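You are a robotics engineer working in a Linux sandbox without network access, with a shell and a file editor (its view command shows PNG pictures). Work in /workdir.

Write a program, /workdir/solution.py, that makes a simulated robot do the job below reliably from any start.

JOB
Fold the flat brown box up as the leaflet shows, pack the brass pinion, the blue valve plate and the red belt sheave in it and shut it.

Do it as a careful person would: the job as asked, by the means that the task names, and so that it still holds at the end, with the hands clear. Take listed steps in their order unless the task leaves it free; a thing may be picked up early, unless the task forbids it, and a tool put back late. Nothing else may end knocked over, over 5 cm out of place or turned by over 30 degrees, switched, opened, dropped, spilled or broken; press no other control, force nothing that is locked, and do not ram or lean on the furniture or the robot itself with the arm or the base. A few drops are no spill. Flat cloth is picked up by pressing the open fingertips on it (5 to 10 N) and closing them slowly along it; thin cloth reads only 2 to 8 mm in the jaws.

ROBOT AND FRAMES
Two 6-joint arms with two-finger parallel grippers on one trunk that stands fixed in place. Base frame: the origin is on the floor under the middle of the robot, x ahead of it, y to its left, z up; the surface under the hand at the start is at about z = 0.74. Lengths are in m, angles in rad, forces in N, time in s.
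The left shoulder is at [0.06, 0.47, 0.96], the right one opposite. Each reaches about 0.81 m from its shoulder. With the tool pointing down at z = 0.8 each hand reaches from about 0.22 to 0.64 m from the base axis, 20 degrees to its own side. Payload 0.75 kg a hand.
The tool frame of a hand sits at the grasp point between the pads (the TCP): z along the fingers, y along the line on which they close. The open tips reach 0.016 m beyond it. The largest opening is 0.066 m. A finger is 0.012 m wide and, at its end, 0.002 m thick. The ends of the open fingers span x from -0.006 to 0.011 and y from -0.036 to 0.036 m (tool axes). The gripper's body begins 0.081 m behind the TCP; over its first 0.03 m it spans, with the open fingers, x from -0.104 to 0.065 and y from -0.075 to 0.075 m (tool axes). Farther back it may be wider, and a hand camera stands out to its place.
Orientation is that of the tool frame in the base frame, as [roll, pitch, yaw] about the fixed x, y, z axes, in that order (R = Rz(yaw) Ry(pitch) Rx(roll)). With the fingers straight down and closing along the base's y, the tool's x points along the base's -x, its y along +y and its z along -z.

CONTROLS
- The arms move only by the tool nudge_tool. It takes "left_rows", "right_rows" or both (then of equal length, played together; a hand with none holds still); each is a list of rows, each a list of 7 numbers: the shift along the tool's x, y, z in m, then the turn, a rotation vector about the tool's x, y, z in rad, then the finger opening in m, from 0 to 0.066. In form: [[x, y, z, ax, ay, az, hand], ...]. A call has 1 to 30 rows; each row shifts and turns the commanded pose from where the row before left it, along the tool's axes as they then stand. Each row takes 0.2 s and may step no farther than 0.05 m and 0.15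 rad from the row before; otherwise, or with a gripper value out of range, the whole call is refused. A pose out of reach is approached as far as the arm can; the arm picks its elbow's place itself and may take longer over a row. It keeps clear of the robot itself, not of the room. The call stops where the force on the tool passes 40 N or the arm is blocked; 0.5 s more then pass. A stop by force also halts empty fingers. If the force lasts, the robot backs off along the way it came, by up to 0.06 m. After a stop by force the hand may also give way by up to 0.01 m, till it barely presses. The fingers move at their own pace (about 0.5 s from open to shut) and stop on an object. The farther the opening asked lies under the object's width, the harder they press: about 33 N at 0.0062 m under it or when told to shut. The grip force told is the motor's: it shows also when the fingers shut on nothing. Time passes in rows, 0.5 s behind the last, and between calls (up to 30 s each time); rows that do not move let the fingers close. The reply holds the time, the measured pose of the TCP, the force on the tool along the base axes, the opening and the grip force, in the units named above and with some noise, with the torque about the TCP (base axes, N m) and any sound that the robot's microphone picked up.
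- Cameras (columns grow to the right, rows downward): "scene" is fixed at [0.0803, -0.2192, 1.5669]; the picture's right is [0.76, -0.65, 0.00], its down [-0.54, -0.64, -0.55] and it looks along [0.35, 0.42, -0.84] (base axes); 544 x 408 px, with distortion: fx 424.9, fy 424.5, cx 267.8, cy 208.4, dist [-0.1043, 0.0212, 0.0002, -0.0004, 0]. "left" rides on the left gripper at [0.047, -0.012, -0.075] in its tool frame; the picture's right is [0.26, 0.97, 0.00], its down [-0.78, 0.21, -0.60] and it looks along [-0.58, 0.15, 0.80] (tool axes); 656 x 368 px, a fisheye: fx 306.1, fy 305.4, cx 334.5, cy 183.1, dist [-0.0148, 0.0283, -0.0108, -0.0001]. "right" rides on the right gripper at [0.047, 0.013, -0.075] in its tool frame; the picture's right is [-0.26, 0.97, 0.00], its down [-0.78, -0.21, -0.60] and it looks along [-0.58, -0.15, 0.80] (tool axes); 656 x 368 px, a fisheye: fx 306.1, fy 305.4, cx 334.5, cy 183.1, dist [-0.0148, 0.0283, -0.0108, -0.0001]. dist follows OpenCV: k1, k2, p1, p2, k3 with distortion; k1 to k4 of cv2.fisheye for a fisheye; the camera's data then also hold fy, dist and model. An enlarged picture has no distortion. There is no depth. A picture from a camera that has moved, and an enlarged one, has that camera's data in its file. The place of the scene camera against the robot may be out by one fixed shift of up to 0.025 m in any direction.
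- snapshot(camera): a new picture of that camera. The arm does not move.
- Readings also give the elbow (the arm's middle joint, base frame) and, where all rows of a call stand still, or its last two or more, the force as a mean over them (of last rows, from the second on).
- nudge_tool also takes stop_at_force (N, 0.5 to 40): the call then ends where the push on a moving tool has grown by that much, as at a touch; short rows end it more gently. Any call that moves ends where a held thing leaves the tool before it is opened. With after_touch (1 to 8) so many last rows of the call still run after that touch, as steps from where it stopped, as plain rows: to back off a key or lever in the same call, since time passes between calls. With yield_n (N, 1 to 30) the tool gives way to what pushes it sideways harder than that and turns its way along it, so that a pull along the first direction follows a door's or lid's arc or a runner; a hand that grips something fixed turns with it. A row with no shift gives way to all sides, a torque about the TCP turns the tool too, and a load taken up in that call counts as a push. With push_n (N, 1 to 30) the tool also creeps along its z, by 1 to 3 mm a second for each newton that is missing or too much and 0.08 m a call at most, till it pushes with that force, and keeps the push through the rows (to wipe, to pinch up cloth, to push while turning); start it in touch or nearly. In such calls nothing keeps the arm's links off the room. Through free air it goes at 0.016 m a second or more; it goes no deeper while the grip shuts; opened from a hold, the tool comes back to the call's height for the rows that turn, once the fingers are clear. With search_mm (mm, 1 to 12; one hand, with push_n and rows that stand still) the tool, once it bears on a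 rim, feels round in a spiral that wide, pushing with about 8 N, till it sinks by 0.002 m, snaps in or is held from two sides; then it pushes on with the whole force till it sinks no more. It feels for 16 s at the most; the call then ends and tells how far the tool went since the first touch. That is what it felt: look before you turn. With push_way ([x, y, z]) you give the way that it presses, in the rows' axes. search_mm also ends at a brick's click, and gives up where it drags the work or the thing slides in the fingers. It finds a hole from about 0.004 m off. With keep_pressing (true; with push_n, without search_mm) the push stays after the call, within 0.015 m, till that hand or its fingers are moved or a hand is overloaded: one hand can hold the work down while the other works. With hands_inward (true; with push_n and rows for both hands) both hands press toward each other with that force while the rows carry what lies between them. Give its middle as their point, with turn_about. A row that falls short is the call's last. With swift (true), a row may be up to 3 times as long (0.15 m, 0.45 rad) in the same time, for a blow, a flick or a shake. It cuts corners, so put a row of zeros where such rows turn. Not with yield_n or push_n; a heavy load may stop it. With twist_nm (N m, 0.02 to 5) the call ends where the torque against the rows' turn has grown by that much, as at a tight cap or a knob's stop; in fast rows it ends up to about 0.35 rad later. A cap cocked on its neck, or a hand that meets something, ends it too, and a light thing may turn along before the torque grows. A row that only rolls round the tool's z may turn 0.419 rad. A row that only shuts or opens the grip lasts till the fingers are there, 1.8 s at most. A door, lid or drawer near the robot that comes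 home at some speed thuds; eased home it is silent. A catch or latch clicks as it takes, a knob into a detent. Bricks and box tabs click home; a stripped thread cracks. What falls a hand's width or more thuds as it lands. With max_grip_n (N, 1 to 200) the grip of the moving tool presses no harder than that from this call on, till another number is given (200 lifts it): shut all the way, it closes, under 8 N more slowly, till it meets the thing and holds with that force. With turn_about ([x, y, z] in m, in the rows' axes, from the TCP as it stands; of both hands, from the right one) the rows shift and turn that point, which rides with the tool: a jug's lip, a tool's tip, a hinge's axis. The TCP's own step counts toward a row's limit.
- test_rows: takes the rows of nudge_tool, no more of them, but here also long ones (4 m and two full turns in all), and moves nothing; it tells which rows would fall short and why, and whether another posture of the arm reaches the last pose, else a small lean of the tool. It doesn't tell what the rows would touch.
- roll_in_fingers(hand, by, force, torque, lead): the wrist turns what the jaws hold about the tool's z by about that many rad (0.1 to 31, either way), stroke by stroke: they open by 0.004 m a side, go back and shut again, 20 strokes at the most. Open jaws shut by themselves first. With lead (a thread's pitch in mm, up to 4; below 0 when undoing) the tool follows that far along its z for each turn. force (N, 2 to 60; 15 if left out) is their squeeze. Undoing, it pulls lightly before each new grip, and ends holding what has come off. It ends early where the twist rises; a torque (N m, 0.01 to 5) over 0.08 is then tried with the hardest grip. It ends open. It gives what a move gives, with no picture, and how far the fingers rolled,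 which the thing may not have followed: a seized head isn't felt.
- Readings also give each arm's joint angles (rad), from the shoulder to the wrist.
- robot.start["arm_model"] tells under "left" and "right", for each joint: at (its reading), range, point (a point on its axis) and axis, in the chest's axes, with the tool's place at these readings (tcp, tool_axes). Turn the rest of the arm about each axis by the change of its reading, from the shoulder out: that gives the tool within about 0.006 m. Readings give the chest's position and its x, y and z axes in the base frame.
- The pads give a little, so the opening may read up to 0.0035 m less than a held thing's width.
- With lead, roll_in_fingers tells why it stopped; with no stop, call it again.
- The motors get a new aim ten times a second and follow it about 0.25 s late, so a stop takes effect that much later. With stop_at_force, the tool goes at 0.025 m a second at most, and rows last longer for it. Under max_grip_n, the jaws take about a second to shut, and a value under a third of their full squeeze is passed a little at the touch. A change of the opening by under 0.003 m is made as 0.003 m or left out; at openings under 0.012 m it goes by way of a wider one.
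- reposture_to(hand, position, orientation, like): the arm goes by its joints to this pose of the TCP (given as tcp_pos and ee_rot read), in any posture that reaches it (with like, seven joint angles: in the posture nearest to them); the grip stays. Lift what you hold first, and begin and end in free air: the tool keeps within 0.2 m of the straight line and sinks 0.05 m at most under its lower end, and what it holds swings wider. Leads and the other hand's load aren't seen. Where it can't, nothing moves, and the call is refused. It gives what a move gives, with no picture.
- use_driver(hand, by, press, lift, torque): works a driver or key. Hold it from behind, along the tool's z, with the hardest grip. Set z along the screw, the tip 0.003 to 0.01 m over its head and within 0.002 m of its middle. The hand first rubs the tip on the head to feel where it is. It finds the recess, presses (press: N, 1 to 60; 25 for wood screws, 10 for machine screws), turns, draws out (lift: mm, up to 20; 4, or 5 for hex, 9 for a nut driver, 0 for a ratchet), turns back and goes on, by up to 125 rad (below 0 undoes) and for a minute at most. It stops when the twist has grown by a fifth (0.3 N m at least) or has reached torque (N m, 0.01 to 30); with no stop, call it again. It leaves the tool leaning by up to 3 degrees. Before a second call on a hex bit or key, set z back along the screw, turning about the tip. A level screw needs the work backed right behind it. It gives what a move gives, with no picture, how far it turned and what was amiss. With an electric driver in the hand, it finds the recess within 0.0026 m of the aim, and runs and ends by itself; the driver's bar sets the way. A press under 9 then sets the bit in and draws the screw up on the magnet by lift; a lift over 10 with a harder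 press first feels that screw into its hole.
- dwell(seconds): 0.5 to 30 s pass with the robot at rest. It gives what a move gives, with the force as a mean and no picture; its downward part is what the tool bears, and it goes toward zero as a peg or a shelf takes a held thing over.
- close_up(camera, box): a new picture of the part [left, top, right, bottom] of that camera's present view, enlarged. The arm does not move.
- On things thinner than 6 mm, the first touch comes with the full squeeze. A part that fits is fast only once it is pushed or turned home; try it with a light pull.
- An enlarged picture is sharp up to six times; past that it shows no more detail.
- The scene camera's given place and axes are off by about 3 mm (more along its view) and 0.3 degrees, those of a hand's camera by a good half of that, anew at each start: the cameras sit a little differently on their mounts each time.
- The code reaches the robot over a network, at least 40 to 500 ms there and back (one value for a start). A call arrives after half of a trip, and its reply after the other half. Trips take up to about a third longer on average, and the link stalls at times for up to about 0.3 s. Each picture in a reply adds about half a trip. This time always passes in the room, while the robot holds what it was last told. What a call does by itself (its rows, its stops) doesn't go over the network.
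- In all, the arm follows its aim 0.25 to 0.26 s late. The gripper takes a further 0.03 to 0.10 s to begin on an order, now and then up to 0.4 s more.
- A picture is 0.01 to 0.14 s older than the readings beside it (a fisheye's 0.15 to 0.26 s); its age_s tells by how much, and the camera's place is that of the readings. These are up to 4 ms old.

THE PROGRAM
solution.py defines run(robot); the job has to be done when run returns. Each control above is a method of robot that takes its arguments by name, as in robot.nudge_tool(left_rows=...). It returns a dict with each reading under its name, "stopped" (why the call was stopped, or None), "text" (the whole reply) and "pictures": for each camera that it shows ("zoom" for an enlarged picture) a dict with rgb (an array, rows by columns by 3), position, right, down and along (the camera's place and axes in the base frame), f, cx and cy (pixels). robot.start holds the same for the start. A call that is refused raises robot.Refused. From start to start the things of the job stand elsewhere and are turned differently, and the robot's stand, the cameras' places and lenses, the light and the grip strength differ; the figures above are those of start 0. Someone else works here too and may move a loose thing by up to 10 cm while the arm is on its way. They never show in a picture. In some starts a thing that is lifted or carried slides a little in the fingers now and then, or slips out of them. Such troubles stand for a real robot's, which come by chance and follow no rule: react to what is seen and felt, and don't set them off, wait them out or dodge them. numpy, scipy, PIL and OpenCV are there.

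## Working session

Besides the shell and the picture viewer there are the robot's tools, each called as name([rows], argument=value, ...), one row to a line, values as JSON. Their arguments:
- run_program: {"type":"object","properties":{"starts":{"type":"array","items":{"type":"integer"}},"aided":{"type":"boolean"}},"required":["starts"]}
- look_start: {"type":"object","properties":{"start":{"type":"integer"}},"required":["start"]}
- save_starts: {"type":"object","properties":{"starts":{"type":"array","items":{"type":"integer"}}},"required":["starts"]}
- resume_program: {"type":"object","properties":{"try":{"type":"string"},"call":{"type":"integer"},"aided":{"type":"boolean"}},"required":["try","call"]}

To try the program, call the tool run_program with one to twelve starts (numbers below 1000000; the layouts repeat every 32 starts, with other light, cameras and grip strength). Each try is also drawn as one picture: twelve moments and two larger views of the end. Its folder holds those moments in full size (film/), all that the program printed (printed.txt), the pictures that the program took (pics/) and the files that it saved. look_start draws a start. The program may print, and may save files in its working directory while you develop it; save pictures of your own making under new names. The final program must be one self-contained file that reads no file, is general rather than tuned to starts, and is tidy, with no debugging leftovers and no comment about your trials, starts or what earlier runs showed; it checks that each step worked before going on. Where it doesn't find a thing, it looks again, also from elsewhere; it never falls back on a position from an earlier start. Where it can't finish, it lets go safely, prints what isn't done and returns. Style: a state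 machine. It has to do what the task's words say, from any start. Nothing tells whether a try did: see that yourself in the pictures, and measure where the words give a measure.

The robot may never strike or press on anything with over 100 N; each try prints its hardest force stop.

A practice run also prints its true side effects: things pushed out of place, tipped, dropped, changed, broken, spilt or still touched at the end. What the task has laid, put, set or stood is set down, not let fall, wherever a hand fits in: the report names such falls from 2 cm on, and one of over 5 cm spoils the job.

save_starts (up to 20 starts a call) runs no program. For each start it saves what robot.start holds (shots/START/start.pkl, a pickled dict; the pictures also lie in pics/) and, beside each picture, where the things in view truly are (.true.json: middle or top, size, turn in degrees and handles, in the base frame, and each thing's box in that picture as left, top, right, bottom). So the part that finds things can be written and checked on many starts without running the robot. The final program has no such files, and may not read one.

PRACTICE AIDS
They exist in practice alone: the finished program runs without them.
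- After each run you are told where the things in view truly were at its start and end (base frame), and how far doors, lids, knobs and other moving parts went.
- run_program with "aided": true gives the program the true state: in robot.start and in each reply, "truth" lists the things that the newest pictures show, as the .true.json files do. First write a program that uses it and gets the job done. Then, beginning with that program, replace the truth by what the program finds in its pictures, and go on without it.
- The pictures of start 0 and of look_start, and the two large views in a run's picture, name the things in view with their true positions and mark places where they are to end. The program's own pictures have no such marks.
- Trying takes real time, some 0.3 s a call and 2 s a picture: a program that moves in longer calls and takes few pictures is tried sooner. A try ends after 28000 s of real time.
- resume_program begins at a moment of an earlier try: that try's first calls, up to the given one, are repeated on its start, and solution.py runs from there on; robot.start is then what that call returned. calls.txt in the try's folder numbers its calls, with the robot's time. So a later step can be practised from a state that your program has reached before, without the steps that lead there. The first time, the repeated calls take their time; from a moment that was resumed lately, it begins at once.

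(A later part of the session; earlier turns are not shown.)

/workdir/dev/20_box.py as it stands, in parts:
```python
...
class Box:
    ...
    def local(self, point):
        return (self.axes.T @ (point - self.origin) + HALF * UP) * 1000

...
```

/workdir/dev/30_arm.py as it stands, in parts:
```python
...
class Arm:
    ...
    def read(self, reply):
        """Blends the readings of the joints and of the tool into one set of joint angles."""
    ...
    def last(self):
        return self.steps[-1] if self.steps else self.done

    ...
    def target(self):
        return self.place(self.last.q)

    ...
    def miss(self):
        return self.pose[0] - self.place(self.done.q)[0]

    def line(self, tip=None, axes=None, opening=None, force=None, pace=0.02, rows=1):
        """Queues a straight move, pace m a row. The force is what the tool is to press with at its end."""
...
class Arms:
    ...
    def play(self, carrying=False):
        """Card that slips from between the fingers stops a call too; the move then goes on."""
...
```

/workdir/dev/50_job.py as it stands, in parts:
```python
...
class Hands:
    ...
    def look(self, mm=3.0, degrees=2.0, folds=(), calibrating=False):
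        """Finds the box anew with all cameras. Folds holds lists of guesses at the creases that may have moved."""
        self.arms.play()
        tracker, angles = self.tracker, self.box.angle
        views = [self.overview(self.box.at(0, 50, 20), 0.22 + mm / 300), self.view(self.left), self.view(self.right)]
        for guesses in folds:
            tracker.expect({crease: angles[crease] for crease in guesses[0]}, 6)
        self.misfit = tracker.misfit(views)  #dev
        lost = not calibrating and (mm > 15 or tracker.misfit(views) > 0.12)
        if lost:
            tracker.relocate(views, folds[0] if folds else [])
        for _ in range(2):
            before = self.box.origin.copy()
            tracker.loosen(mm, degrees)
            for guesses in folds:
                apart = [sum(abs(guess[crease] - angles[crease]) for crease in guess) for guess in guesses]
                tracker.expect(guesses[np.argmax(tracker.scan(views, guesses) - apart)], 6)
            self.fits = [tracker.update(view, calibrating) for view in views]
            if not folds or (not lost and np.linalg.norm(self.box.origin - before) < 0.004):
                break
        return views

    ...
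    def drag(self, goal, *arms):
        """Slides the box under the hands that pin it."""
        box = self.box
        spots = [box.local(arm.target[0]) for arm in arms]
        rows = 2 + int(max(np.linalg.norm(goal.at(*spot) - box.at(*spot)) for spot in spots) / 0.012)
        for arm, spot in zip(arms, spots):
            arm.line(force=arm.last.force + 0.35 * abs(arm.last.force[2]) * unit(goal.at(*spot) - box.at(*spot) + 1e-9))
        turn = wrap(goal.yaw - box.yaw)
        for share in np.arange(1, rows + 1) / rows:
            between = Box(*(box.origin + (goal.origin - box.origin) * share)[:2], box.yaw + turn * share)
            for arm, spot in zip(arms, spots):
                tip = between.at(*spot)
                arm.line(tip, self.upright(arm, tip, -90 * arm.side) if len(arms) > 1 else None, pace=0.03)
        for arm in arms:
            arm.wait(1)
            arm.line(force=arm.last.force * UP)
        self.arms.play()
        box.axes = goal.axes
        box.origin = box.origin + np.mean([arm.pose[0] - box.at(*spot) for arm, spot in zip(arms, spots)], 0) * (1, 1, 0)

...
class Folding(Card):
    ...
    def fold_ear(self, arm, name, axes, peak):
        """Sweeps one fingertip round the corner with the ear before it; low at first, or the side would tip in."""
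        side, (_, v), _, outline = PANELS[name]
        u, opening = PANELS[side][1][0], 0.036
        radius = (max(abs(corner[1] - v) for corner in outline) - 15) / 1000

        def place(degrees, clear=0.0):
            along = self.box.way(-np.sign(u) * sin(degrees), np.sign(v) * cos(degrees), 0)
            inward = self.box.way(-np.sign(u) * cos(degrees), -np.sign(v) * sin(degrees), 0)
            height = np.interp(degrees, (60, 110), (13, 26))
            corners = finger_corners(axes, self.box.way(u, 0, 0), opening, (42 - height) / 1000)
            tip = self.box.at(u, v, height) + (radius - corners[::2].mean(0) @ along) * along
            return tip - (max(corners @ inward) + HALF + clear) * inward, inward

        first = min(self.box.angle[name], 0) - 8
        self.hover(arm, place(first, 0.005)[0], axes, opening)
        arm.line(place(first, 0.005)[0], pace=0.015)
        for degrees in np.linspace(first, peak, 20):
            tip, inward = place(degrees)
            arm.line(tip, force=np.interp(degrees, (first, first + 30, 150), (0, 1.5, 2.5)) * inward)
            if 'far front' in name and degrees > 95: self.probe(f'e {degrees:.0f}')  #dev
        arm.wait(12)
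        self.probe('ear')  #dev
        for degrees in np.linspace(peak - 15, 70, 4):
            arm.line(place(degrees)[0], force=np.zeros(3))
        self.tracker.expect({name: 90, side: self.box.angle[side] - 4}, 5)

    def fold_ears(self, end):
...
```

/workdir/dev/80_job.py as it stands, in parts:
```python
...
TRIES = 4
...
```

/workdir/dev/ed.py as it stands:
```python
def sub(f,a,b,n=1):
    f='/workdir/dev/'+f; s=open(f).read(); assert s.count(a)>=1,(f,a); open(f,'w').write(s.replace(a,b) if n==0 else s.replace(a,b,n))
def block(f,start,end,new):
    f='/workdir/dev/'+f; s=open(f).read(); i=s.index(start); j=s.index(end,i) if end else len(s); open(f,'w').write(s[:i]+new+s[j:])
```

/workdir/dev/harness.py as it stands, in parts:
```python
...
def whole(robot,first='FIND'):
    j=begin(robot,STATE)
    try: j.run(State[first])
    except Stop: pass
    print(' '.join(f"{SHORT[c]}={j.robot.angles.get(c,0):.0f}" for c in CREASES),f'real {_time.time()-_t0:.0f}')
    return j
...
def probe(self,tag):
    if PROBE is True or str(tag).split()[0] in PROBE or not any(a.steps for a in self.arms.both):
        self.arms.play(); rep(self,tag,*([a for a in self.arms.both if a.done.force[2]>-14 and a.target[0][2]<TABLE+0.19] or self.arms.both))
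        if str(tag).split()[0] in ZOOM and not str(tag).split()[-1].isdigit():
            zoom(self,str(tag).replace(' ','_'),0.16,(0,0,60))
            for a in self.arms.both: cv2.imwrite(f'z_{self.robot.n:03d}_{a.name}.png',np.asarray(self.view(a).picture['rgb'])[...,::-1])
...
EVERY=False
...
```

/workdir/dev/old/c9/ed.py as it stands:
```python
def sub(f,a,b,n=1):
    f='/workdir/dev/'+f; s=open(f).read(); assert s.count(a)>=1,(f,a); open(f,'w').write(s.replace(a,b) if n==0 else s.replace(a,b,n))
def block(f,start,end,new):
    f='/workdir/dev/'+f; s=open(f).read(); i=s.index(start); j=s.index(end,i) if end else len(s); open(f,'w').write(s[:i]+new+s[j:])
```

```bash
cd /workdir; ls runs/096_start38 | head -70 | tr '\n' ' '; grep -l "on the way" -r runs/096_start38 2>/dev/null; for r in runs/09[36]_*; do echo $r; grep "FRONT_EARS" -A7 $r/log.txt | awk '/FRONT_WALL/{exit} /look/' | sed 's/.*@/   @/' ; done
```

```text
calls.txt d_004.jpg d_008.jpg d_012.jpg d_016.jpg d_057.jpg d_062.jpg d_066.jpg d_071.jpg d_075.jpg d_080.jpg d_089.jpg d_094.jpg d_099.jpg d_108.jpg d_113.jpg d_118.jpg d_123.jpg d_128.jpg d_133.jpg d_138.jpg d_142.jpg d_147.jpg d_152.jpg d_162.jpg d_167.jpg d_172.jpg d_182.jpg d_187.jpg d_192.jpg d_201.jpg d_206.jpg d_216.jpg d_221.jpg film.png log.txt printed.txt solution.py state_0_FIND.pkl state_108_BACK_EARS.pkl state_123_FRONT_EARS.pkl state_138_FRONT_WALL.pkl state_167_FRONT_WALL.pkl state_16_CLEAR.pkl state_187_FRONT_WALL.pkl state_201_FRONT_WALL.pkl state_52_PLACE.pkl state_71_FAR_SIDE.pkl state_89_NEAR_SIDE.pkl runs/093_start0
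   @[0.384, 0.021]3 fBE=93/92
   @[0.384, 0.021]3 nS=82/74 nFE=91/88(6)
   @[0.384, 0.021]3 fS=77/78 fFE=92/90(6) nFE=91/93(6)
runs/093_start1
   @[0.385, 0.024]3 fBE=92/91
   @[0.385, 0.024]3 nFE=91/89(6)
   @[0.385, 0.024]3 fS=77/78 fFE=92/88(4)
runs/093_start10
   @[0.387, 0.024]-1
   @[0.387, 0.024]-1 nFE=92/86(6)
   @[0.387, 0.024]-1 fS=77/78 fFE=90/88(6)
runs/093_start13
   @[0.387, 0.019]1
   @[0.387, 0.019]1 fS=76/87 nS=80/75 nFE=91/91(6)
   @[0.387, 0.019]1 fS=74/75 fFE=90/90(6)
runs/093_start3
   @[0.392, 0.019]0 nBE=88/88
   @[0.392, 0.019]0 nS=80/74 nFE=92/93(6)
   @[0.392, 0.019]1 fS=74/75 fFE=91/90(6) nFE=92/89(6)
runs/093_start5
   @[0.387, 0.019]2
   @[0.387, 0.019]2 nS=82/69 nFE=92/94(6)
   @[0.387, 0.019]2 fS=77/77 fFE=92/90(6)
runs/093_start7
   @[0.387, 0.017]0 nBE=88/90
   @[0.387, 0.017]0 nFE=91/90(6)
   @[0.387, 0.017]0 fS=73/72 fFE=90/90(6)
runs/093_start8
   @[0.388, 0.019]3 fBE=93/92 nBE=91/90
   @[0.388, 0.019]3 nFE=92/90(6)
   @[0.392, 0.019]6 fS=76/76 fFE=87/82(3)
runs/093_start9
   @[0.385, 0.021]-1 fBE=91/91
   @[0.385, 0.021]-1 nS=80/79 nFE=91/90(6) nBE=90/91
   @[0.388, 0.022]1 fS=75/75 fFE=88/61(3)
runs/096_start32
   @[0.382, 0.022]3 fBE=93/92
   @[0.381, 0.022]3 nS=80/73 nFE=92/87(6)
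   @[0.385, 0.024]5 fS=76/76 fFE=87/66(6) nFE=92/85(6)
runs/096_start33
   @[0.388, 0.024]3 fBE=93/92
   @[0.388, 0.024]3 nFE=91/89(6) nBE=90/91
   @[0.388, 0.024]3 fS=77/78 fFE=92/89(5)
runs/096_start34
   @[0.391, 0.019]2
   @[0.391, 0.019]2 nS=81/82 nFE=91/89(6)
   @[0.391, 0.019]2 fS=78/79 fFE=90/90(6)
runs/096_start36
   @[0.382, 0.022]-1
   @[0.382, 0.022]-1 nS=82/82 nFE=92/86(6)
   @[0.383, 0.022]0 fS=75/75 fFE=89/88(6)
runs/096_start38
   @[0.387, 0.02]1 nFE=-25/-24 fBE=93/92
   @[0.387, 0.02]1 nS=77/78 nFE=93/87(6)
   @[0.392, 0.021]4 fS=79/79 fFE=38/35 nFE=93/83(6)
runs/096_start43
   @[0.392, 0.022]-1 nFE=-20/-20 fBE=92/92 nBE=87/89
   @[0.392, 0.021]-1 nS=82/79 nFE=90/89(6)
   @[0.395, 0.022]2 fS=73/74 fFE=86/52
runs/096_start44
   @[0.388, 0.026]1
   @[0.388, 0.026]1 nS=81/69 nFE=92/91(6)
   @[0.392, 0.027]3 fS=75/76 fFE=88/50
runs/096_start46
   @[0.392, 0.018]0
   @[0.392, 0.018]0 nS=81/82 nFE=91/87(6)
   @[0.392, 0.018]0 fS=77/78 fFE=92/88(6)
runs/096_start47
   @[0.393, 0.019]-1 fBE=92/91
   @[0.393, 0.019]-1 nFE=93/89(6)
   @[0.397, 0.02]1 fS=76/77 fFE=86/60(6) nFE=93/86(6)
```

```bash
cd /workdir; python3 - <<'E'
exec(open('dev/ed.py').read())
sub('50_job.py',"""            arm.line(place(degrees)[0], force=np.zeros(3))
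""","""            arm.line(place(degrees)[0], force=np.zeros(3))
        self.probe('back')  #dev
""")
E
dev/mk runs/096_start38/state_123_FRONT_EARS.pkl <<'E'
PROBE=[]; TRIES=1; STOP='FRONT_WALL'; EVERY=True
def run(robot): whole(robot,'FRONT_EARS')
E
```

```text
(no output)
```

resume_program(try="096_start38", call=123, aided=true)

```text
start 38: the program ran to its end; ended at 245 s after 15 calls; force stops 0; side effects: sb box is still touched; picture: runs/100_start38/film.png
truly, at the start (base frame, m): flat brown box middle [0.382, 0.317, 0.741], turned 2.0 degrees; brass pinion middle [0.418, 0.002, 0.749], turned 59.0 degrees; flat brown box inside top [0.382, 0.319, 0.743], turned 2.0 degrees; blue valve plate middle [0.515, 0.026, 0.749], turned 59.0 degrees; red belt sheave middle [0.465, -0.183, 0.749], turned -172.0 degrees; flat brown box back wall middle [0.379, 0.417, 0.741], turned to -0.0 degrees (shut 90.0, open 0.0); flat brown box right side middle [0.497, 0.321, 0.741], turned to 0.0 degrees (shut 90.0, open 0.0); flat brown box left side middle [0.268, 0.313, 0.741], turned to 0.0 degrees (shut 90.0, open 0.0); flat brown box front wall middle [0.386, 0.218, 0.741], turned to -0.0 degrees (shut 90.0, open 0.0); flat brown box right back ear middle [0.493, 0.42, 0.741], turned to 0.0 degrees (shut 90.0, open 0.0); flat brown box left back ear middle [0.265, 0.412, 0.741], turned to 0.0 degrees (shut 90.0, open 0.0); flat brown box wall top middle [0.387, 0.192, 0.741], turned to -0.0 degrees (shut 90.0, open 0.0); flat brown box right front ear middle [0.5, 0.22, 0.741], turned to -0.0 degrees (shut 90.0, open 0.0); flat brown box lid middle [0.376, 0.511, 0.741], turned to 0.0 degrees (shut 90.0, open 0.0); flat brown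 box left front ear middle [0.272, 0.212, 0.741], turned to -0.0 degrees (shut 90.0, open 0.0); flat brown box inner wall middle [0.388, 0.167, 0.741], turned to 0.0 degrees (shut 90.0, open 0.0)
truly, at the end (base frame, m): flat brown box middle [0.386, 0.02, 0.741], turned 1.0 degrees; brass pinion middle [0.353, -0.233, 0.749], turned 46.0 degrees; flat brown box inside top [0.386, 0.022, 0.743], turned 1.0 degrees; blue valve plate middle [0.555, -0.23, 0.749], turned 27.0 degrees; red belt sheave middle [0.455, -0.228, 0.749], turned -176.0 degrees; flat brown box back wall middle [0.385, 0.12, 0.742], turned to 0.1 degrees (shut 90.0, open 0.0); flat brown box right back ear middle [0.457, 0.093, 0.769], turned to 93.1 degrees (shut 90.0, open 0.0); flat brown box left back ear middle [0.315, 0.092, 0.768], turned to 90.6 degrees (shut 90.0, open 0.0); flat brown box inner wall middle [0.389, -0.13, 0.742], turned to 0.1 degrees (shut 90.0, open 0.0); flat brown box wall top middle [0.388, -0.105, 0.742], turned to -0.1 degrees (shut 90.0, open 0.0); flat brown box front wall middle [0.388, -0.079, 0.742], turned to 0.2 degrees (shut 90.0, open 0.0); flat brown box right side middle [0.483, 0.022, 0.763], turned to 75.9 degrees (shut 90.0, open 0.0); flat brown box left side middle [0.291, 0.019, 0.764], turned to 80.4 degrees (shut 90.0, open 0.0); flat brown box left front ear middle [0.32, -0.053, 0.768], turned to 93.1 degrees (shut 90.0, open 0.0); flat brown box right front ear middle [0.457, -0.052, 0.77], turned to 89.7 degrees (shut 90.0, open 0.0); flat brown box lid middle [0.383, 0.213, 0.742], turned to -0.1 degrees (shut 90.0, open 0.0)
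truly, parts that move: flat brown box back wall turns from 90 (shut) to 0 (open) degrees: -0 at the start, -0 to 0.1 on the way, 0.1 at the end; flat brown box right side turns from 90 (shut) to 0 (open) degrees: 0 at the start, 0 to 81.8 on the way, 75.9 at the end; flat brown box left side turns from 90 (shut) to 0 (open) degrees: 0 at the start, 0 to 80.9 on the way, 80.4 at the end; flat brown box front wall turns from 90 (shut) to 0 (open) degrees: -0 at the start, -0 to 0.2 on the way, 0.2 at the end; flat brown box right back ear turns from 90 (shut) to 0 (open) degrees: 0 at the start, 0 to 93.3 on the way, 93.1 at the end; flat brown box left back ear turns from 90 (shut) to 0 (open) degrees: 0 at the start, 0 to 90.8 on the way, 90.6 at the end; flat brown box wall top turns from 90 (shut) to 0 (open) degrees: -0 at the start, -0.1 to -0 on the way, -0.1 at the end; flat brown box right front ear turns from 90 (shut) to 0 (open) degrees: -0 at the start, -33.4 to 160.6 on the way, 89.7 at the end
fS=76 nS=80 fFE=90 nFE=93 fBE=93 nBE=91 FW=0 WT=-0 IW=0 BW=0 L=-0 fW=0 nW=0 FL=0 real 43
```

```bash
cd /workdir; cat runs/100_start38/log.txt | cut -c1-200 | head -30
```

```text
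## call 123 FRONT_EARS real 0
   call 124 fS=82 nS=81 fFE=-33 nFE=-25 fBE=93 nBE=91 @=[0.386, 0.02]1 | l [-9 -22  6] e[5 5 1] F[-2 5 30] g0.0 | r [-2 -132  80] e[-2 -2 0] F[5 6 -3] g36.0
   call 125  | l [0 35 6] e[5 5 1] F[-3 6 29] g0.0 | r [-2 -129  81] e[-2 1 1] F[6 7 -3] g36.0
look 128 [253, 95, 160] m0.01 t=218 d[1 1]0 @[0.386, 0.02]1 nFE=-25/-24 fBE=93/92
   call 129 nFE=167 | l [3 34 6] e[5 5 1] F[-1 6 29] g0.0 | r [-60 -31 27] e[-60 99 -53] F[5 3 -1] g36.0
   call 130 nFE=93 | l [3 34 6] e[5 5 1] F[-3 5 29] g0.0 | r [ 0 -128  81] e[0 2 1] F[-6 -3 0] g36.0
look 133 [232, 96, 148] m0.00 t=231 d[1 1]0 @[0.386, 0.02]1 nFE=93/86(6)
   call 134 fS=76 fFE=161 | l [3 35 5] e[5 5 1] F[-2 5 30] g0.0 | r [62 -32 28] e[62 98 -52] F[-8 -5 3] g36.0
   call 135 fFE=90 | l [3 35 5] e[5 5 1] F[-2 5 31] g0.0 | r [-1 -130  81] e[-1 0 1] F[6 4 -3] g36.0
look 138 [202, 85, 114] m0.00 t=244 d[1 1]0 @[0.386, 0.02]1 fS=76/76 fFE=90/90(6)
## call 138 FRONT_WALL real 43
!! fS=76 nS=80 fFE=90 nFE=93 fBE=93 nBE=91 FW=0 WT=-0 IW=0 BW=0 L=-0 fW=0 nW=0 FL=0 real 43
```

```bash
cd /workdir; python3 - <<'E'
exec(open('dev/ed.py').read())
sub('50_job.py',"""        arm.line(place(first, 0.005)[0], pace=0.015)
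""","""        arm.line(place(first, 0.005)[0], pace=0.015)
        self.probe('down')  #dev
""")
sub('50_job.py',"""        box = self.box
        spots = [box.local(arm.target[0]) for arm in arms]
""","""        self.arms.play()
        self.note('drag', *[f'{a.name[0]} {a.last.force[2]:.0f} F{np.round(a.force)} z{a.miss[2]*1000:.0f}' for a in arms])  #dev
        box = self.box
        spots = [box.local(arm.target[0]) for arm in arms]
""")
E
dev/mk <<'E'
PROBE=['down','ear']; STOP='FRONT_WALL'
def run(robot): whole(robot)
E
```

```text
(no output)
```

run_program(starts=[9,32,43,44,47], aided=true)

```text
start 9: the program ran to its end; ended at 285 s after 141 calls; force stops 0; side effects: sb box is still touched; picture: runs/101_start9/film.png
truly, at the start (base frame, m): flat brown box middle [0.439, 0.175, 0.741], turned -11.0 degrees; brass pinion middle [0.44, -0.144, 0.749], turned -84.0 degrees; flat brown box inside top [0.439, 0.176, 0.743], turned -11.0 degrees; blue valve plate middle [0.35, -0.117, 0.749], turned 0.0 degrees; red belt sheave middle [0.468, -0.302, 0.749], turned 81.0 degrees; flat brown box left side middle [0.327, 0.196, 0.741], turned to 0.0 degrees (shut 90.0, open 0.0); flat brown box left front ear middle [0.308, 0.096, 0.741], turned to -0.0 degrees (shut 90.0, open 0.0); flat brown box inner wall middle [0.41, 0.027, 0.741], turned to 0.0 degrees (shut 90.0, open 0.0); flat brown box front wall middle [0.42, 0.077, 0.741], turned to -0.0 degrees (shut 90.0, open 0.0); flat brown box wall top middle [0.415, 0.052, 0.741], turned to -0.0 degrees (shut 90.0, open 0.0); flat brown box left back ear middle [0.346, 0.293, 0.741], turned to 0.0 degrees (shut 90.0, open 0.0); flat brown box back wall middle [0.458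, 0.272, 0.741], turned to -0.0 degrees (shut 90.0, open 0.0); flat brown box right side middle [0.551, 0.153, 0.741], turned to 0.0 degrees (shut 90.0, open 0.0); flat brown box right front ear middle [0.532, 0.053, 0.741], turned to -0.0 degrees (shut 90.0, open 0.0); flat brown box left lid wing middle [0.374, 0.387, 0.741], turned to 0.0 degrees (shut 90.0, open 0.0); flat brown box lid middle [0.475, 0.364, 0.741], turned to 0.0 degrees (shut 90.0, open 0.0)
truly, at the end (base frame, m): flat brown box middle [0.388, 0.022, 0.741], turned -2.0 degrees; brass pinion middle [0.399, -0.23, 0.749], turned -73.0 degrees; flat brown box inside top [0.388, 0.024, 0.743], turned -2.0 degrees; blue valve plate middle [0.337, -0.312, 0.749], turned 30.0 degrees; red belt sheave middle [0.468, -0.302, 0.749], turned 81.0 degrees; flat brown box back wall middle [0.392, 0.122, 0.742], turned to 0.1 degrees (shut 90.0, open 0.0); flat brown box left back ear middle [0.32, 0.098, 0.768], turned to 90.3 degrees (shut 90.0, open 0.0); flat brown box right back ear middle [0.465, 0.092, 0.77], turned to 90.9 degrees (shut 90.0, open 0.0); flat brown box inner wall middle [0.383, -0.128, 0.742], turned to 0.1 degrees (shut 90.0, open 0.0); flat brown box wall top middle [0.384, -0.103, 0.742], turned to -0.1 degrees (shut 90.0, open 0.0); flat brown box front wall middle [0.385, -0.077, 0.742], turned to 0.2 degrees (shut 90.0, open 0.0); flat brown box left side middle [0.293, 0.026, 0.764], turned to 79.3 degrees (shut 90.0, open 0.0); flat brown box right side middle [0.486, 0.019, 0.763], turned to 73.2 degrees (shut 90.0, open 0.0); flat brown box right front ear middle [0.456, -0.051, 0.771], turned to 93.8 degrees (shut 90.0, open 0.0); flat brown box left front ear middle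 [0.318, -0.047, 0.769], turned to 92.0 degrees (shut 90.0, open 0.0); flat brown box lid middle [0.395, 0.215, 0.742], turned to -0.1 degrees (shut 90.0, open 0.0)
truly, parts that move: flat brown box left side turns from 90 (shut) to 0 (open) degrees: 0 at the start, 0 to 146.7 on the way, 79.3 at the end; flat brown box left front ear turns from 90 (shut) to 0 (open) degrees: -0 at the start, -27.9 to 161.2 on the way, 92 at the end; flat brown box inner wall turns from 90 (shut) to 0 (open) degrees: 0 at the start, 0 to 0.1 on the way, 0.1 at the end; flat brown box front wall turns from 90 (shut) to 0 (open) degrees: -0 at the start, -0 to 0.2 on the way, 0.2 at the end; flat brown box wall top turns from 90 (shut) to 0 (open) degrees: -0 at the start, -0.1 to -0 on the way, -0.1 at the end; flat brown box left back ear turns from 90 (shut) to 0 (open) degrees: 0 at the start, -27.9 to 158.4 on the way, 90.3 at the end; flat brown box back wall turns from 90 (shut) to 0 (open) degrees: -0 at the start, -0 to 0.1 on the way, 0.1 at the end; flat brown box right side turns from 90 (shut) to 0 (open) degrees: 0 at the start, 0 to 147.3 on the way, 73.2 at the end
Carrying the brass pinion: a move was cut short: stopped in row 5 (right hand): the held thing left the tool; the commanded pose is now the measured one
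fS=73 nS=79 fFE=94 nFE=92 fBE=91 nBE=90 FW=0 WT=-0 IW=0 BW=0 L=-0 fW=0 nW=0 FL=0 real 337

start 32: the program ran to its end; ended at 322 s after 161 calls; force stops 0; side effects: sb box is still touched; picture: runs/101_start32/film.png
truly, at the start (base frame, m): flat brown box middle [0.436, 0.18, 0.741], turned 21.0 degrees; brass pinion middle [0.35, -0.042, 0.749], turned -85.0 degrees; flat brown box inside top [0.436, 0.181, 0.743], turned 21.0 degrees; blue valve plate middle [0.382, -0.143, 0.749], turned -67.0 degrees; red belt sheave middle [0.464, -0.098, 0.749], turned -1.0 degrees; flat brown box right back ear middle [0.507, 0.313, 0.741], turned to 0.0 degrees (shut 90.0, open 0.0); flat brown box right lid wing middle [0.463, 0.4, 0.741], turned to 0.0 degrees (shut 90.0, open 0.0); flat brown box back wall middle [0.401, 0.273, 0.741], turned to -0.0 degrees (shut 90.0, open 0.0); flat brown box lid middle [0.367, 0.36, 0.741], turned to 0.0 degrees (shut 90.0, open 0.0); flat brown box right side middle [0.543, 0.221, 0.741], turned to 0.0 degrees (shut 90.0, open 0.0); flat brown box lid flap middle [0.335, 0.444, 0.741], turned to 0.0 degrees (shut 90.0, open 0.0); leaflet middle [0.734, 0.229, 0.873], turned -85.0 degrees; flat brown box left back ear middle [0.295, 0.231, 0.741], turned to 0.0 degrees (shut 90.0, open 0.0); flat brown box left lid wing middle [0.269, 0.326, 0.741], turned to 0.0 degrees (shut 90.0, open 0.0); flat brown box right front ear middle [0.579, 0.126, 0.741], turned to -0.0 degrees (shut 90.0, open 0.0); flat brown box left front ear middle [0.366, 0.044, 0.741], turned to -0.0 degrees (shut 90.0, open 0.0)
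truly, at the end (base frame, m): flat brown box middle [0.39, 0.025, 0.741], turned 6.0 degrees; brass pinion middle [0.392, -0.309, 0.749], turned -69.0 degrees; flat brown box inside top [0.39, 0.027, 0.743], turned 6.0 degrees; blue valve plate middle [0.334, -0.231, 0.749], turned -139.0 degrees; red belt sheave middle [0.457, -0.23, 0.749], turned -12.0 degrees; flat brown box back wall middle [0.38, 0.124, 0.742], turned to 0.1 degrees (shut 90.0, open 0.0); flat brown box left back ear middle [0.312, 0.09, 0.768], turned to 91.7 degrees (shut 90.0, open 0.0); flat brown box right back ear middle [0.455, 0.102, 0.77], turned to 96.9 degrees (shut 90.0, open 0.0); flat brown box inner wall middle [0.405, -0.125, 0.742], turned to 0.1 degrees (shut 90.0, open 0.0); flat brown box wall top middle [0.403, -0.1, 0.742], turned to -0.1 degrees (shut 90.0, open 0.0); flat brown box front wall middle [0.4, -0.074, 0.742], turned to 0.2 degrees (shut 90.0, open 0.0); flat brown box left side middle [0.295, 0.015, 0.764], turned to 79.8 degrees (shut 90.0, open 0.0); flat brown box right side middle [0.487, 0.035, 0.763], turned to 74.9 degrees (shut 90.0, open 0.0); flat brown box left front ear middle [0.33, -0.053, 0.769], turned to 93.2 degrees (shut 90.0, open 0.0); flat brown box right front ear middle [0.467, -0.042, 0.771], turned to 87.9 degrees (shut 90.0, open 0.0); flat brown box lid middle [0.37, 0.217, 0.742], turned to -0.1 degrees (shut 90.0, open 0.0)
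truly, parts that move: flat brown box right back ear turns from 90 (shut) to 0 (open) degrees: 0 at the start, -47.7 to 169.6 on the way, 96.9 at the end; flat brown box right lid wing turns from 90 (shut) to 0 (open) degrees: 0 at the start, 0 to 0.1 on the way, 0.1 at the end; flat brown box back wall turns from 90 (shut) to 0 (open) degrees: -0 at the start, -0 to 0.1 on the way, 0.1 at the end; flat brown box lid turns from 90 (shut) to 0 (open) degrees: 0 at the start, -0.1 to 0 on the way, -0.1 at the end; flat brown box right side turns from 90 (shut) to 0 (open) degrees: 0 at the start, 0 to 152.2 on the way, 74.9 at the end; flat brown box lid flap turns from 90 (shut) to 0 (open) degrees: 0 at the start, 0 to 0.1 on the way, 0.1 at the end; flat brown box left back ear turns from 90 (shut) to 0 (open) degrees: 0 at the start, -32 to 161.4 on the way, 91.7 at the end; flat brown box left lid wing turns from 90 (shut) to 0 (open) degrees: 0 at the start, 0 to 0.1 on the way, 0.1 at the end
Carrying the brass pinion: a move was cut short: stopped in row 7 (right hand): the held thing left the tool; the commanded pose is now the measured one
fS=75 nS=80 fFE=88 nFE=93 fBE=97 nBE=92 FW=0 WT=-0 IW=0 BW=0 L=-0 fW=0 nW=0 FL=0 real 375

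start 43: the program ran to its end; ended at 243 s after 134 calls; force stops 0; side effects: sb box is still touched; picture: runs/101_start43/film.png
truly, at the start (base frame, m): flat brown box middle [0.371, 0.237, 0.741], turned -39.0 degrees; brass pinion middle [0.511, -0.174, 0.749], turned 161.0 degrees; flat brown box inside top [0.372, 0.239, 0.743], turned -39.0 degrees; blue valve plate middle [0.48, -0.252, 0.749], turned -8.0 degrees; red belt sheave middle [0.47, -0.067, 0.749], turned -22.0 degrees; flat brown box front wall middle [0.308, 0.161, 0.741], turned to -0.0 degrees (shut 90.0, open 0.0); flat brown box wall top middle [0.291, 0.141, 0.741], turned to -0.0 degrees (shut 90.0, open 0.0); flat brown box left side middle [0.282, 0.31, 0.741], turned to 0.0 degrees (shut 90.0, open 0.0); flat brown box back wall middle [0.434, 0.314, 0.741], turned to -0.0 degrees (shut 90.0, open 0.0); flat brown box right side middle [0.459, 0.165, 0.741], turned to 0.0 degrees (shut 90.0, open 0.0); flat brown box inner wall middle [0.275, 0.121, 0.741], turned to 0.0 degrees (shut 90.0, open 0.0); flat brown box left front ear middle [0.218, 0.231, 0.741], turned to -0.0 degrees (shut 90.0, open 0.0); flat brown box right front ear middle [0.394, 0.086, 0.741], turned to -0.0 degrees (shut 90.0, open 0.0); flat brown box left back ear middle [0.345, 0.386, 0.741], turned to 0.0 degrees (shut 90.0, open 0.0); flat brown box right back ear middle [0.521, 0.241, 0.741], turned to 0.0 degrees (shut 90.0, open 0.0); flat brown box lid middle [0.493, 0.387, 0.741], turned to 0.0 degrees (shut 90.0, open 0.0)
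truly, at the end (base frame, m): flat brown box middle [0.387, 0.022, 0.741], turned -2.0 degrees; brass pinion middle [0.363, -0.231, 0.749], turned 165.0 degrees; flat brown box inside top [0.387, 0.024, 0.743], turned -2.0 degrees; blue valve plate middle [0.48, -0.252, 0.749], turned -8.0 degrees; red belt sheave middle [0.321, -0.314, 0.749], turned -37.0 degrees; flat brown box back wall middle [0.39, 0.122, 0.742], turned to 0.0 degrees (shut 90.0, open 0.0); flat brown box right back ear middle [0.462, 0.091, 0.77], turned to 94.8 degrees (shut 90.0, open 0.0); flat brown box left back ear middle [0.319, 0.098, 0.768], turned to 90.9 degrees (shut 90.0, open 0.0); flat brown box wall top middle [0.382, -0.103, 0.742], turned to -0.1 degrees (shut 90.0, open 0.0); flat brown box inner wall middle [0.381, -0.128, 0.742], turned to 0.0 degrees (shut 90.0, open 0.0); flat brown box front wall middle [0.383, -0.077, 0.742], turned to 0.2 degrees (shut 90.0, open 0.0); flat brown box right side middle [0.484, 0.019, 0.763], turned to 75.1 degrees (shut 90.0, open 0.0); flat brown box left side middle [0.292, 0.026, 0.764], turned to 80.8 degrees (shut 90.0, open 0.0); flat brown box left front ear middle [0.317, -0.047, 0.768], turned to 93.4 degrees (shut 90.0, open 0.0); flat brown box right front ear middle [0.454, -0.051, 0.771], turned to 93.5 degrees (shut 90.0, open 0.0); flat brown box lid middle [0.393, 0.216, 0.742], turned to -0.1 degrees (shut 90.0, open 0.0)
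truly, parts that move: flat brown box front wall turns from 90 (shut) to 0 (open) degrees: -0 at the start, -0 to 0.2 on the way, 0.2 at the end; flat brown box wall top turns from 90 (shut) to 0 (open) degrees: -0 at the start, -0.1 to -0 on the way, -0.1 at the end; flat brown box left side turns from 90 (shut) to 0 (open) degrees: 0 at the start, 0 to 151 on the way, 80.8 at the end; flat brown box back wall turns from 90 (shut) to 0 (open) degrees: -0 at the start, -0 to 0.1 on the way, 0 at the end; flat brown box right side turns from 90 (shut) to 0 (open) degrees: 0 at the start, 0 to 154.8 on the way, 75.1 at the end; flat brown box inner wall turns from 90 (shut) to 0 (open) degrees: 0 at the start, 0 to 0.1 on the way, 0 at the end; flat brown box left front ear turns from 90 (shut) to 0 (open) degrees: -0 at the start, -44.9 to 164.5 on the way, 93.4 at the end; flat brown box right front ear turns from 90 (shut) to 0 (open) degrees: -0 at the start, -57.2 to 164.7 on the way, 93.5 at the end
fS=75 nS=81 fFE=94 nFE=93 fBE=95 nBE=91 FW=0 WT=-0 IW=0 BW=0 L=-0 fW=0 nW=0 FL=0 real 305

start 44: the program ran to its end; ended at 258 s after 142 calls; force stops 0; side effects: sb box is still touched; picture: runs/101_start44/film.png
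truly, at the start (base frame, m): flat brown box middle [0.333, 0.156, 0.741], turned 19.0 degrees; brass pinion middle [0.524, -0.181, 0.749], turned 52.0 degrees; flat brown box inside top [0.333, 0.158, 0.743], turned 19.0 degrees; blue valve plate middle [0.301, -0.077, 0.749], turned -106.0 degrees; red belt sheave middle [0.434, -0.18, 0.749], turned 169.0 degrees; flat brown box inner wall middle [0.383, 0.014, 0.741], turned to 0.0 degrees (shut 90.0, open 0.0); flat brown box front wall middle [0.366, 0.063, 0.741], turned to -0.0 degrees (shut 90.0, open 0.0); flat brown box wall top middle [0.375, 0.038, 0.741], turned to -0.0 degrees (shut 90.0, open 0.0); flat brown box left side middle [0.226, 0.119, 0.741], turned to 0.0 degrees (shut 90.0, open 0.0); flat brown box left front ear middle [0.259, 0.023, 0.741], turned to -0.0 degrees (shut 90.0, open 0.0); flat brown box right side middle [0.441, 0.194, 0.741], turned to 0.0 degrees (shut 90.0, open 0.0); flat brown box right front ear middle [0.475, 0.098, 0.741], turned to -0.0 degrees (shut 90.0, open 0.0); flat brown box back wall middle [0.3, 0.25, 0.741], turned to -0.0 degrees (shut 90.0, open 0.0); flat brown box left back ear middle [0.193, 0.212, 0.741], turned to 0.0 degrees (shut 90.0, open 0.0); flat brown box right back ear middle [0.408, 0.287, 0.741], turned to 0.0 degrees (shut 90.0, open 0.0); flat brown box lid middle [0.269, 0.339, 0.741], turned to -0.0 degrees (shut 90.0, open 0.0)
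truly, at the end (base frame, m): flat brown box middle [0.388, 0.022, 0.741], turned 1.0 degrees; flat brown box inside top [0.388, 0.024, 0.743], turned 1.0 degrees; blue valve plate middle [0.316, -0.23, 0.749], turned -139.0 degrees; red belt sheave middle [0.437, -0.224, 0.749], turned 161.0 degrees; flat brown box back wall middle [0.387, 0.121, 0.742], turned to 0.1 degrees (shut 90.0, open 0.0); flat brown box left back ear middle [0.318, 0.094, 0.767], turned to 90.3 degrees (shut 90.0, open 0.0); flat brown box right back ear middle [0.459, 0.093, 0.769], turned to 95.7 degrees (shut 90.0, open 0.0); flat brown box wall top middle [0.389, -0.103, 0.742], turned to -0.1 degrees (shut 90.0, open 0.0); flat brown box inner wall middle [0.389, -0.129, 0.742], turned to 0.1 degrees (shut 90.0, open 0.0); flat brown box left side middle [0.293, 0.021, 0.764], turned to 82.2 degrees (shut 90.0, open 0.0); flat brown box front wall middle [0.389, -0.077, 0.742], turned to 0.2 degrees (shut 90.0, open 0.0); flat brown box right side middle [0.484, 0.023, 0.764], turned to 77.5 degrees (shut 90.0, open 0.0); flat brown box left front ear middle [0.322, -0.05, 0.768], turned to 93.5 degrees (shut 90.0, open 0.0); flat brown box right front ear middle [0.457, -0.048, 0.77], turned to 94.2 degrees (shut 90.0, open 0.0); flat brown box lid middle [0.386, 0.215, 0.742], turned to -0.1 degrees (shut 90.0, open 0.0); flat brown box left lid wing middle [0.282, 0.217, 0.742], turned to 0.1 degrees (shut 90.0, open 0.0)
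truly, parts that move: flat brown box inner wall turns from 90 (shut) to 0 (open) degrees: 0 at the start, 0 to 0.1 on the way, 0.1 at the end; flat brown box front wall turns from 90 (shut) to 0 (open) degrees: -0 at the start, -0 to 0.2 on the way, 0.2 at the end; flat brown box wall top turns from 90 (shut) to 0 (open) degrees: -0 at the start, -0.1 to -0 on the way, -0.1 at the end; flat brown box left side turns from 90 (shut) to 0 (open) degrees: 0 at the start, 0 to 149.7 on the way, 82.2 at the end; flat brown box left front ear turns from 90 (shut) to 0 (open) degrees: -0 at the start, -40.9 to 164.2 on the way, 93.5 at the end; flat brown box right side turns from 90 (shut) to 0 (open) degrees: 0 at the start, 0 to 155.9 on the way, 77.5 at the end; flat brown box right front ear turns from 90 (shut) to 0 (open) degrees: -0 at the start, -59.7 to 165.7 on the way, 94.2 at the end; flat brown box back wall turns from 90 (shut) to 0 (open) degrees: -0 at the start, -0 to 0.1 on the way, 0.1 at the end
fS=78 nS=82 fFE=94 nFE=94 fBE=96 nBE=90 FW=0 WT=-0 IW=0 BW=0 L=-0 fW=0 nW=0 FL=0 real 320

start 47: the program ran to its end; ended at 296 s after 142 calls; force stops 0; side effects: sb box is still touched; picture: runs/101_start47/film.png
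truly, at the start (base frame, m): flat brown box middle [0.432, 0.074, 0.741], turned -27.0 degrees; brass pinion middle [0.322, -0.188, 0.749], turned -113.0 degrees; flat brown box inside top [0.433, 0.076, 0.743], turned -27.0 degrees; blue valve plate middle [0.276, -0.271, 0.749], turned -174.0 degrees; red belt sheave middle [0.426, -0.275, 0.749], turned 143.0 degrees; flat brown box front wall middle [0.386, -0.014, 0.741], turned to -0.0 degrees (shut 90.0, open 0.0); flat brown box left front ear middle [0.284, 0.037, 0.741], turned to -0.0 degrees (shut 90.0, open 0.0); flat brown box wall top middle [0.374, -0.037, 0.741], turned to -0.0 degrees (shut 90.0, open 0.0); flat brown box left side middle [0.331, 0.127, 0.741], turned to 0.0 degrees (shut 90.0, open 0.0); flat brown box inner wall middle [0.363, -0.059, 0.741], turned to 0.0 degrees (shut 90.0, open 0.0); flat brown box right front ear middle [0.486, -0.069, 0.741], turned to -0.0 degrees (shut 90.0, open 0.0); flat brown box back wall middle [0.478, 0.162, 0.741], turned to -0.0 degrees (shut 90.0, open 0.0); flat brown box left back ear middle [0.376, 0.214, 0.741], turned to 0.0 degrees (shut 90.0, open 0.0); flat brown box right side middle [0.533, 0.022, 0.741], turned to 0.0 degrees (shut 90.0, open 0.0); flat brown box right back ear middle [0.579, 0.109, 0.741], turned to 0.0 degrees (shut 90.0, open 0.0); flat brown box lid middle [0.521, 0.246, 0.741], turned to 0.0 degrees (shut 90.0, open 0.0)
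truly, at the end (base frame, m): flat brown box middle [0.395, 0.021, 0.741], turned 2.0 degrees; brass pinion middle [0.521, -0.23, 0.749], turned -133.0 degrees; flat brown box inside top [0.395, 0.023, 0.743], turned 2.0 degrees; blue valve plate middle [0.297, -0.29, 0.749], turned -174.0 degrees; red belt sheave middle [0.426, -0.275, 0.749], turned 143.0 degrees; flat brown box back wall middle [0.392, 0.12, 0.742], turned to 0.3 degrees (shut 90.0, open 0.0); flat brown box left back ear middle [0.323, 0.09, 0.767], turned to 92.5 degrees (shut 90.0, open 0.0); flat brown box right back ear middle [0.465, 0.095, 0.769], turned to 94.0 degrees (shut 90.0, open 0.0); flat brown box inner wall middle [0.4, -0.13, 0.742], turned to 0.1 degrees (shut 90.0, open 0.0); flat brown box wall top middle [0.4, -0.104, 0.742], turned to -0.1 degrees (shut 90.0, open 0.0); flat brown box left side middle [0.3, 0.018, 0.764], turned to 81.8 degrees (shut 90.0, open 0.0); flat brown box front wall middle [0.399, -0.078, 0.742], turned to 0.1 degrees (shut 90.0, open 0.0); flat brown box left front ear middle [0.331, -0.053, 0.768], turned to 93.4 degrees (shut 90.0, open 0.0); flat brown box right side middle [0.492, 0.024, 0.764], turned to 76.7 degrees (shut 90.0, open 0.0); flat brown box right front ear middle [0.467, -0.051, 0.77], turned to 88.3 degrees (shut 90.0, open 0.0); flat brown box lid middle [0.388, 0.214, 0.742], turned to -0.1 degrees (shut 90.0, open 0.0)
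truly, parts that move: flat brown box front wall turns from 90 (shut) to 0 (open) degrees: -0 at the start, -0 to 0.1 on the way, 0.1 at the end; flat brown box left front ear turns from 90 (shut) to 0 (open) degrees: -0 at the start, -40.1 to 163 on the way, 93.4 at the end; flat brown box wall top turns from 90 (shut) to 0 (open) degrees: -0 at the start, -0.1 to -0 on the way, -0.1 at the end; flat brown box left side turns from 90 (shut) to 0 (open) degrees: 0 at the start, 0 to 149.8 on the way, 81.8 at the end; flat brown box inner wall turns from 90 (shut) to 0 (open) degrees: 0 at the start, 0 to 0.1 on the way, 0.1 at the end; flat brown box right front ear turns from 90 (shut) to 0 (open) degrees: -0 at the start, -46.7 to 154.7 on the way, 88.3 at the end; flat brown box back wall turns from 90 (shut) to 0 (open) degrees: -0 at the start, -0 to 0.5 on the way, 0.3 at the end; flat brown box left back ear turns from 90 (shut) to 0 (open) degrees: 0 at the start, -40 to 161.8 on the way, 92.5 at the end
fS=77 nS=82 fFE=88 nFE=93 fBE=94 nBE=92 FW=0 WT=-0 IW=0 BW=0 L=-0 fW=0 nW=0 FL=0 real 366
```

```bash
cd /workdir; for r in runs/101_*; do echo $r; grep drag $r/log.txt | tr -d '\n' | sed 's/   drag/;/g; s/\.//g; s/  */ /g'; echo; grep "FRONT_EARS" -A12 $r/log.txt | grep -v drag | tail -n +2| sed 's/look.*@/   @/' | cut -c1-170; done
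```

```text
runs/101_start32
; l -18 F[-1 -0 24] z1 r -18 F[ 9 10 20] z-1; r -25 F[ 0 -0 27] z0; r -25 F[ 3 6 24] z-1; r -25 F[ 8 11 26] z-1; l -25 F[ 5 -4 24] z-0
   @[0.385, 0.024]3 fBE=97/95
   down fBE=97 @=[0.385, 0.024]3 | r [-109 -108  16] e[-2 -1 3] F[-1 1 3] g36.0
   ear nFE=163 | r [-59 -31 27] e[-8 3 1] F[6 6 -3] g35.8
   @[0.385, 0.024]3 nS=80/73 nFE=93/87(6)
   down fS=75 fFE=-17 nFE=93 @=[0.39, 0.025]6 | r [128 -87 23] e[3 2 10] F[-2 -2 8] g36.6
   ear fFE=154 | r [65 -34 29] e[7 -3 3] F[-8 -7 2] g35.8
   @[0.39, 0.025]6 fS=75/75 fFE=88/63(6) nFE=93/92(6)
## call 161 FRONT_WALL real 375
!! fS=75 nS=80 fFE=88 nFE=93 fBE=97 nBE=92 FW=0 WT=-0 IW=0 BW=0 L=-0 fW=0 nW=0 FL=0 real 375
runs/101_start43
; l -18 F[ 1 0 24] z2 r -18 F[ 0 4 28] z-1; l -18 F[ 1 2 23] z1 r -18 F[-2 -2 20] z-2; r -25 F[ 2 2 24] z-2; r -25 F[ 6 10 21] z-2; l -25 F[ 4 -2 26] z0
   @[0.387, 0.022]-2 nBE=91/90
   down fBE=95 @=[0.387, 0.022]-2 | r [-116 -100  12] e[0 -2 -1] F[0 1 3] g35.8
   ear nFE=164 | r [-58 -32 23] e[-7 2 -3] F[-2 -6 2] g35.8
   @[0.387, 0.022]-2 nFE=93/89(6)
   down fFE=-30 nFE=93 | r [141 -84 33] e[13 1 20] F[-7 -5 12] g35.8
   ear fS=75 fFE=165 | r [66 -35 27] e[9 -4 1] F[-7 -7 2] g35.8
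   @[0.387, 0.022]-2 fS=75/77 fFE=94/90(6)
## call 134 FRONT_WALL real 305
!! fS=75 nS=81 fFE=94 nFE=93 fBE=95 nBE=91 FW=0 WT=-0 IW=0 BW=0 L=-0 fW=0 nW=0 FL=0 real 305
runs/101_start44
; l -18 F[-1 3 30] z4 r -18 F[ 4 5 27] z-1; l -18 F[-1 -0 23] z2 r -18 F[ 3 4 23] z-1; r -25 F[ 6 9 21] z-2; r -25 F[ 1 2 24] z-2; l -25 F[ 4 0 32] z2
   @[0.387, 0.023]1 fBE=96/93
   down fBE=96 @=[0.388, 0.023]1 | r [-115 -101  14] e[-1 0 1] F[2 2 2] g35.9
   ear nS=82 nFE=164 | r [-57 -32 27] e[-7 2 1] F[4 2 -1] g35.9
   @[0.388, 0.022]1 nS=82/69 nFE=94/91(6) fBE=96/95
   down fFE=-30 nFE=94 | r [139 -81 34] e[10 1 21] F[-7 -5 13] g35.9
   ear fS=78 fFE=166 | r [65 -34 28] e[7 -3 2] F[-7 -5 2] g35.9
   @[0.388, 0.022]1 fS=78/78 fFE=94/94
## call 142 FRONT_WALL real 320
!! fS=78 nS=82 fFE=94 nFE=94 fBE=96 nBE=90 FW=0 WT=-0 IW=0 BW=0 L=-0 fW=0 nW=0 FL=0 real 320
runs/101_start47
; l -18 F[ 3 -0 22] z1 r -18 F[ 1 -2 23] z0; l -18 F[ 5 -1 23] z2 r -18 F[-3 -6 22] z0; l -18 F[-2 2 28] z2 r -18 F[ 3 2 22] z0; r -25 F[ 5 7 22] z-0; r -25 F[ 2 2 25] z-0; l -25 F[ 3 -1 25] z1
   @[0.389, 0.02]-2 fBE=94/93
   down fBE=94 @=[0.389, 0.02]-2 | r [-113 -100  13] e[1 0 0] F[1 1 2] g36.0
   ear nS=82 nFE=163 | r [-56 -30 26] e[-6 3 0] F[2 0 3] g36.0
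   @[0.389, 0.02]-2 nS=82/79 nFE=93/89(6)
   down fS=68 fFE=-15 nFE=93 @=[0.395, 0.021]2 | r [140 -79 45] e[14 8 32] F[-5 -6 18] g36.0
   ear fS=77 fFE=155 | r [65 -32 28] e[7 -1 2] F[-8 -7 3] g35.8
   @[0.395, 0.021]2 fS=77/77 nS=82/82 fFE=88/60(6) nFE=93/86(6)
## call 142 FRONT_WALL real 366
!! fS=77 nS=82 fFE=88 nFE=93 fBE=94 nBE=92 FW=0 WT=-0 IW=0 BW=0 L=-0 fW=0 nW=0 FL=0 real 366
runs/101_start9
; l -18 F[-0 3 26] z-1 r -18 F[-1 -2 21] z-0; r -25 F[10 17 22] z0; r -25 F[ 4 6 29] z-1; r -25 F[-2 -2 25] z-1; l -25 F[ 3 -2 25] z-2
   @[0.388, 0.023]-2 fBE=91/91 nBE=90/91
   down fBE=91 @=[0.388, 0.023]-2 | r [-102 -109  13] e[2 0 0] F[0 1 3] g36.1
   ear nFE=161 | r [-56 -34 25] e[-5 0 -1] F[-1 -3 2] g36.1
   @[0.388, 0.023]-2 nFE=92/90(6)
   down nFE=92 | r [115 -101  12] e[1 2 -1] F[-7 -4 3] g36.1
   ear fFE=164 | r [67 -34 28] e[9 -3 2] F[-5 -4 2] g35.9
   @[0.388, 0.022]-2 fFE=94/93(3)
## call 141 FRONT_WALL real 337
!! fS=73 nS=79 fFE=94 nFE=92 fBE=91 nBE=90 FW=0 WT=-0 IW=0 BW=0 L=-0 fW=0 nW=0 FL=0 real 337
```

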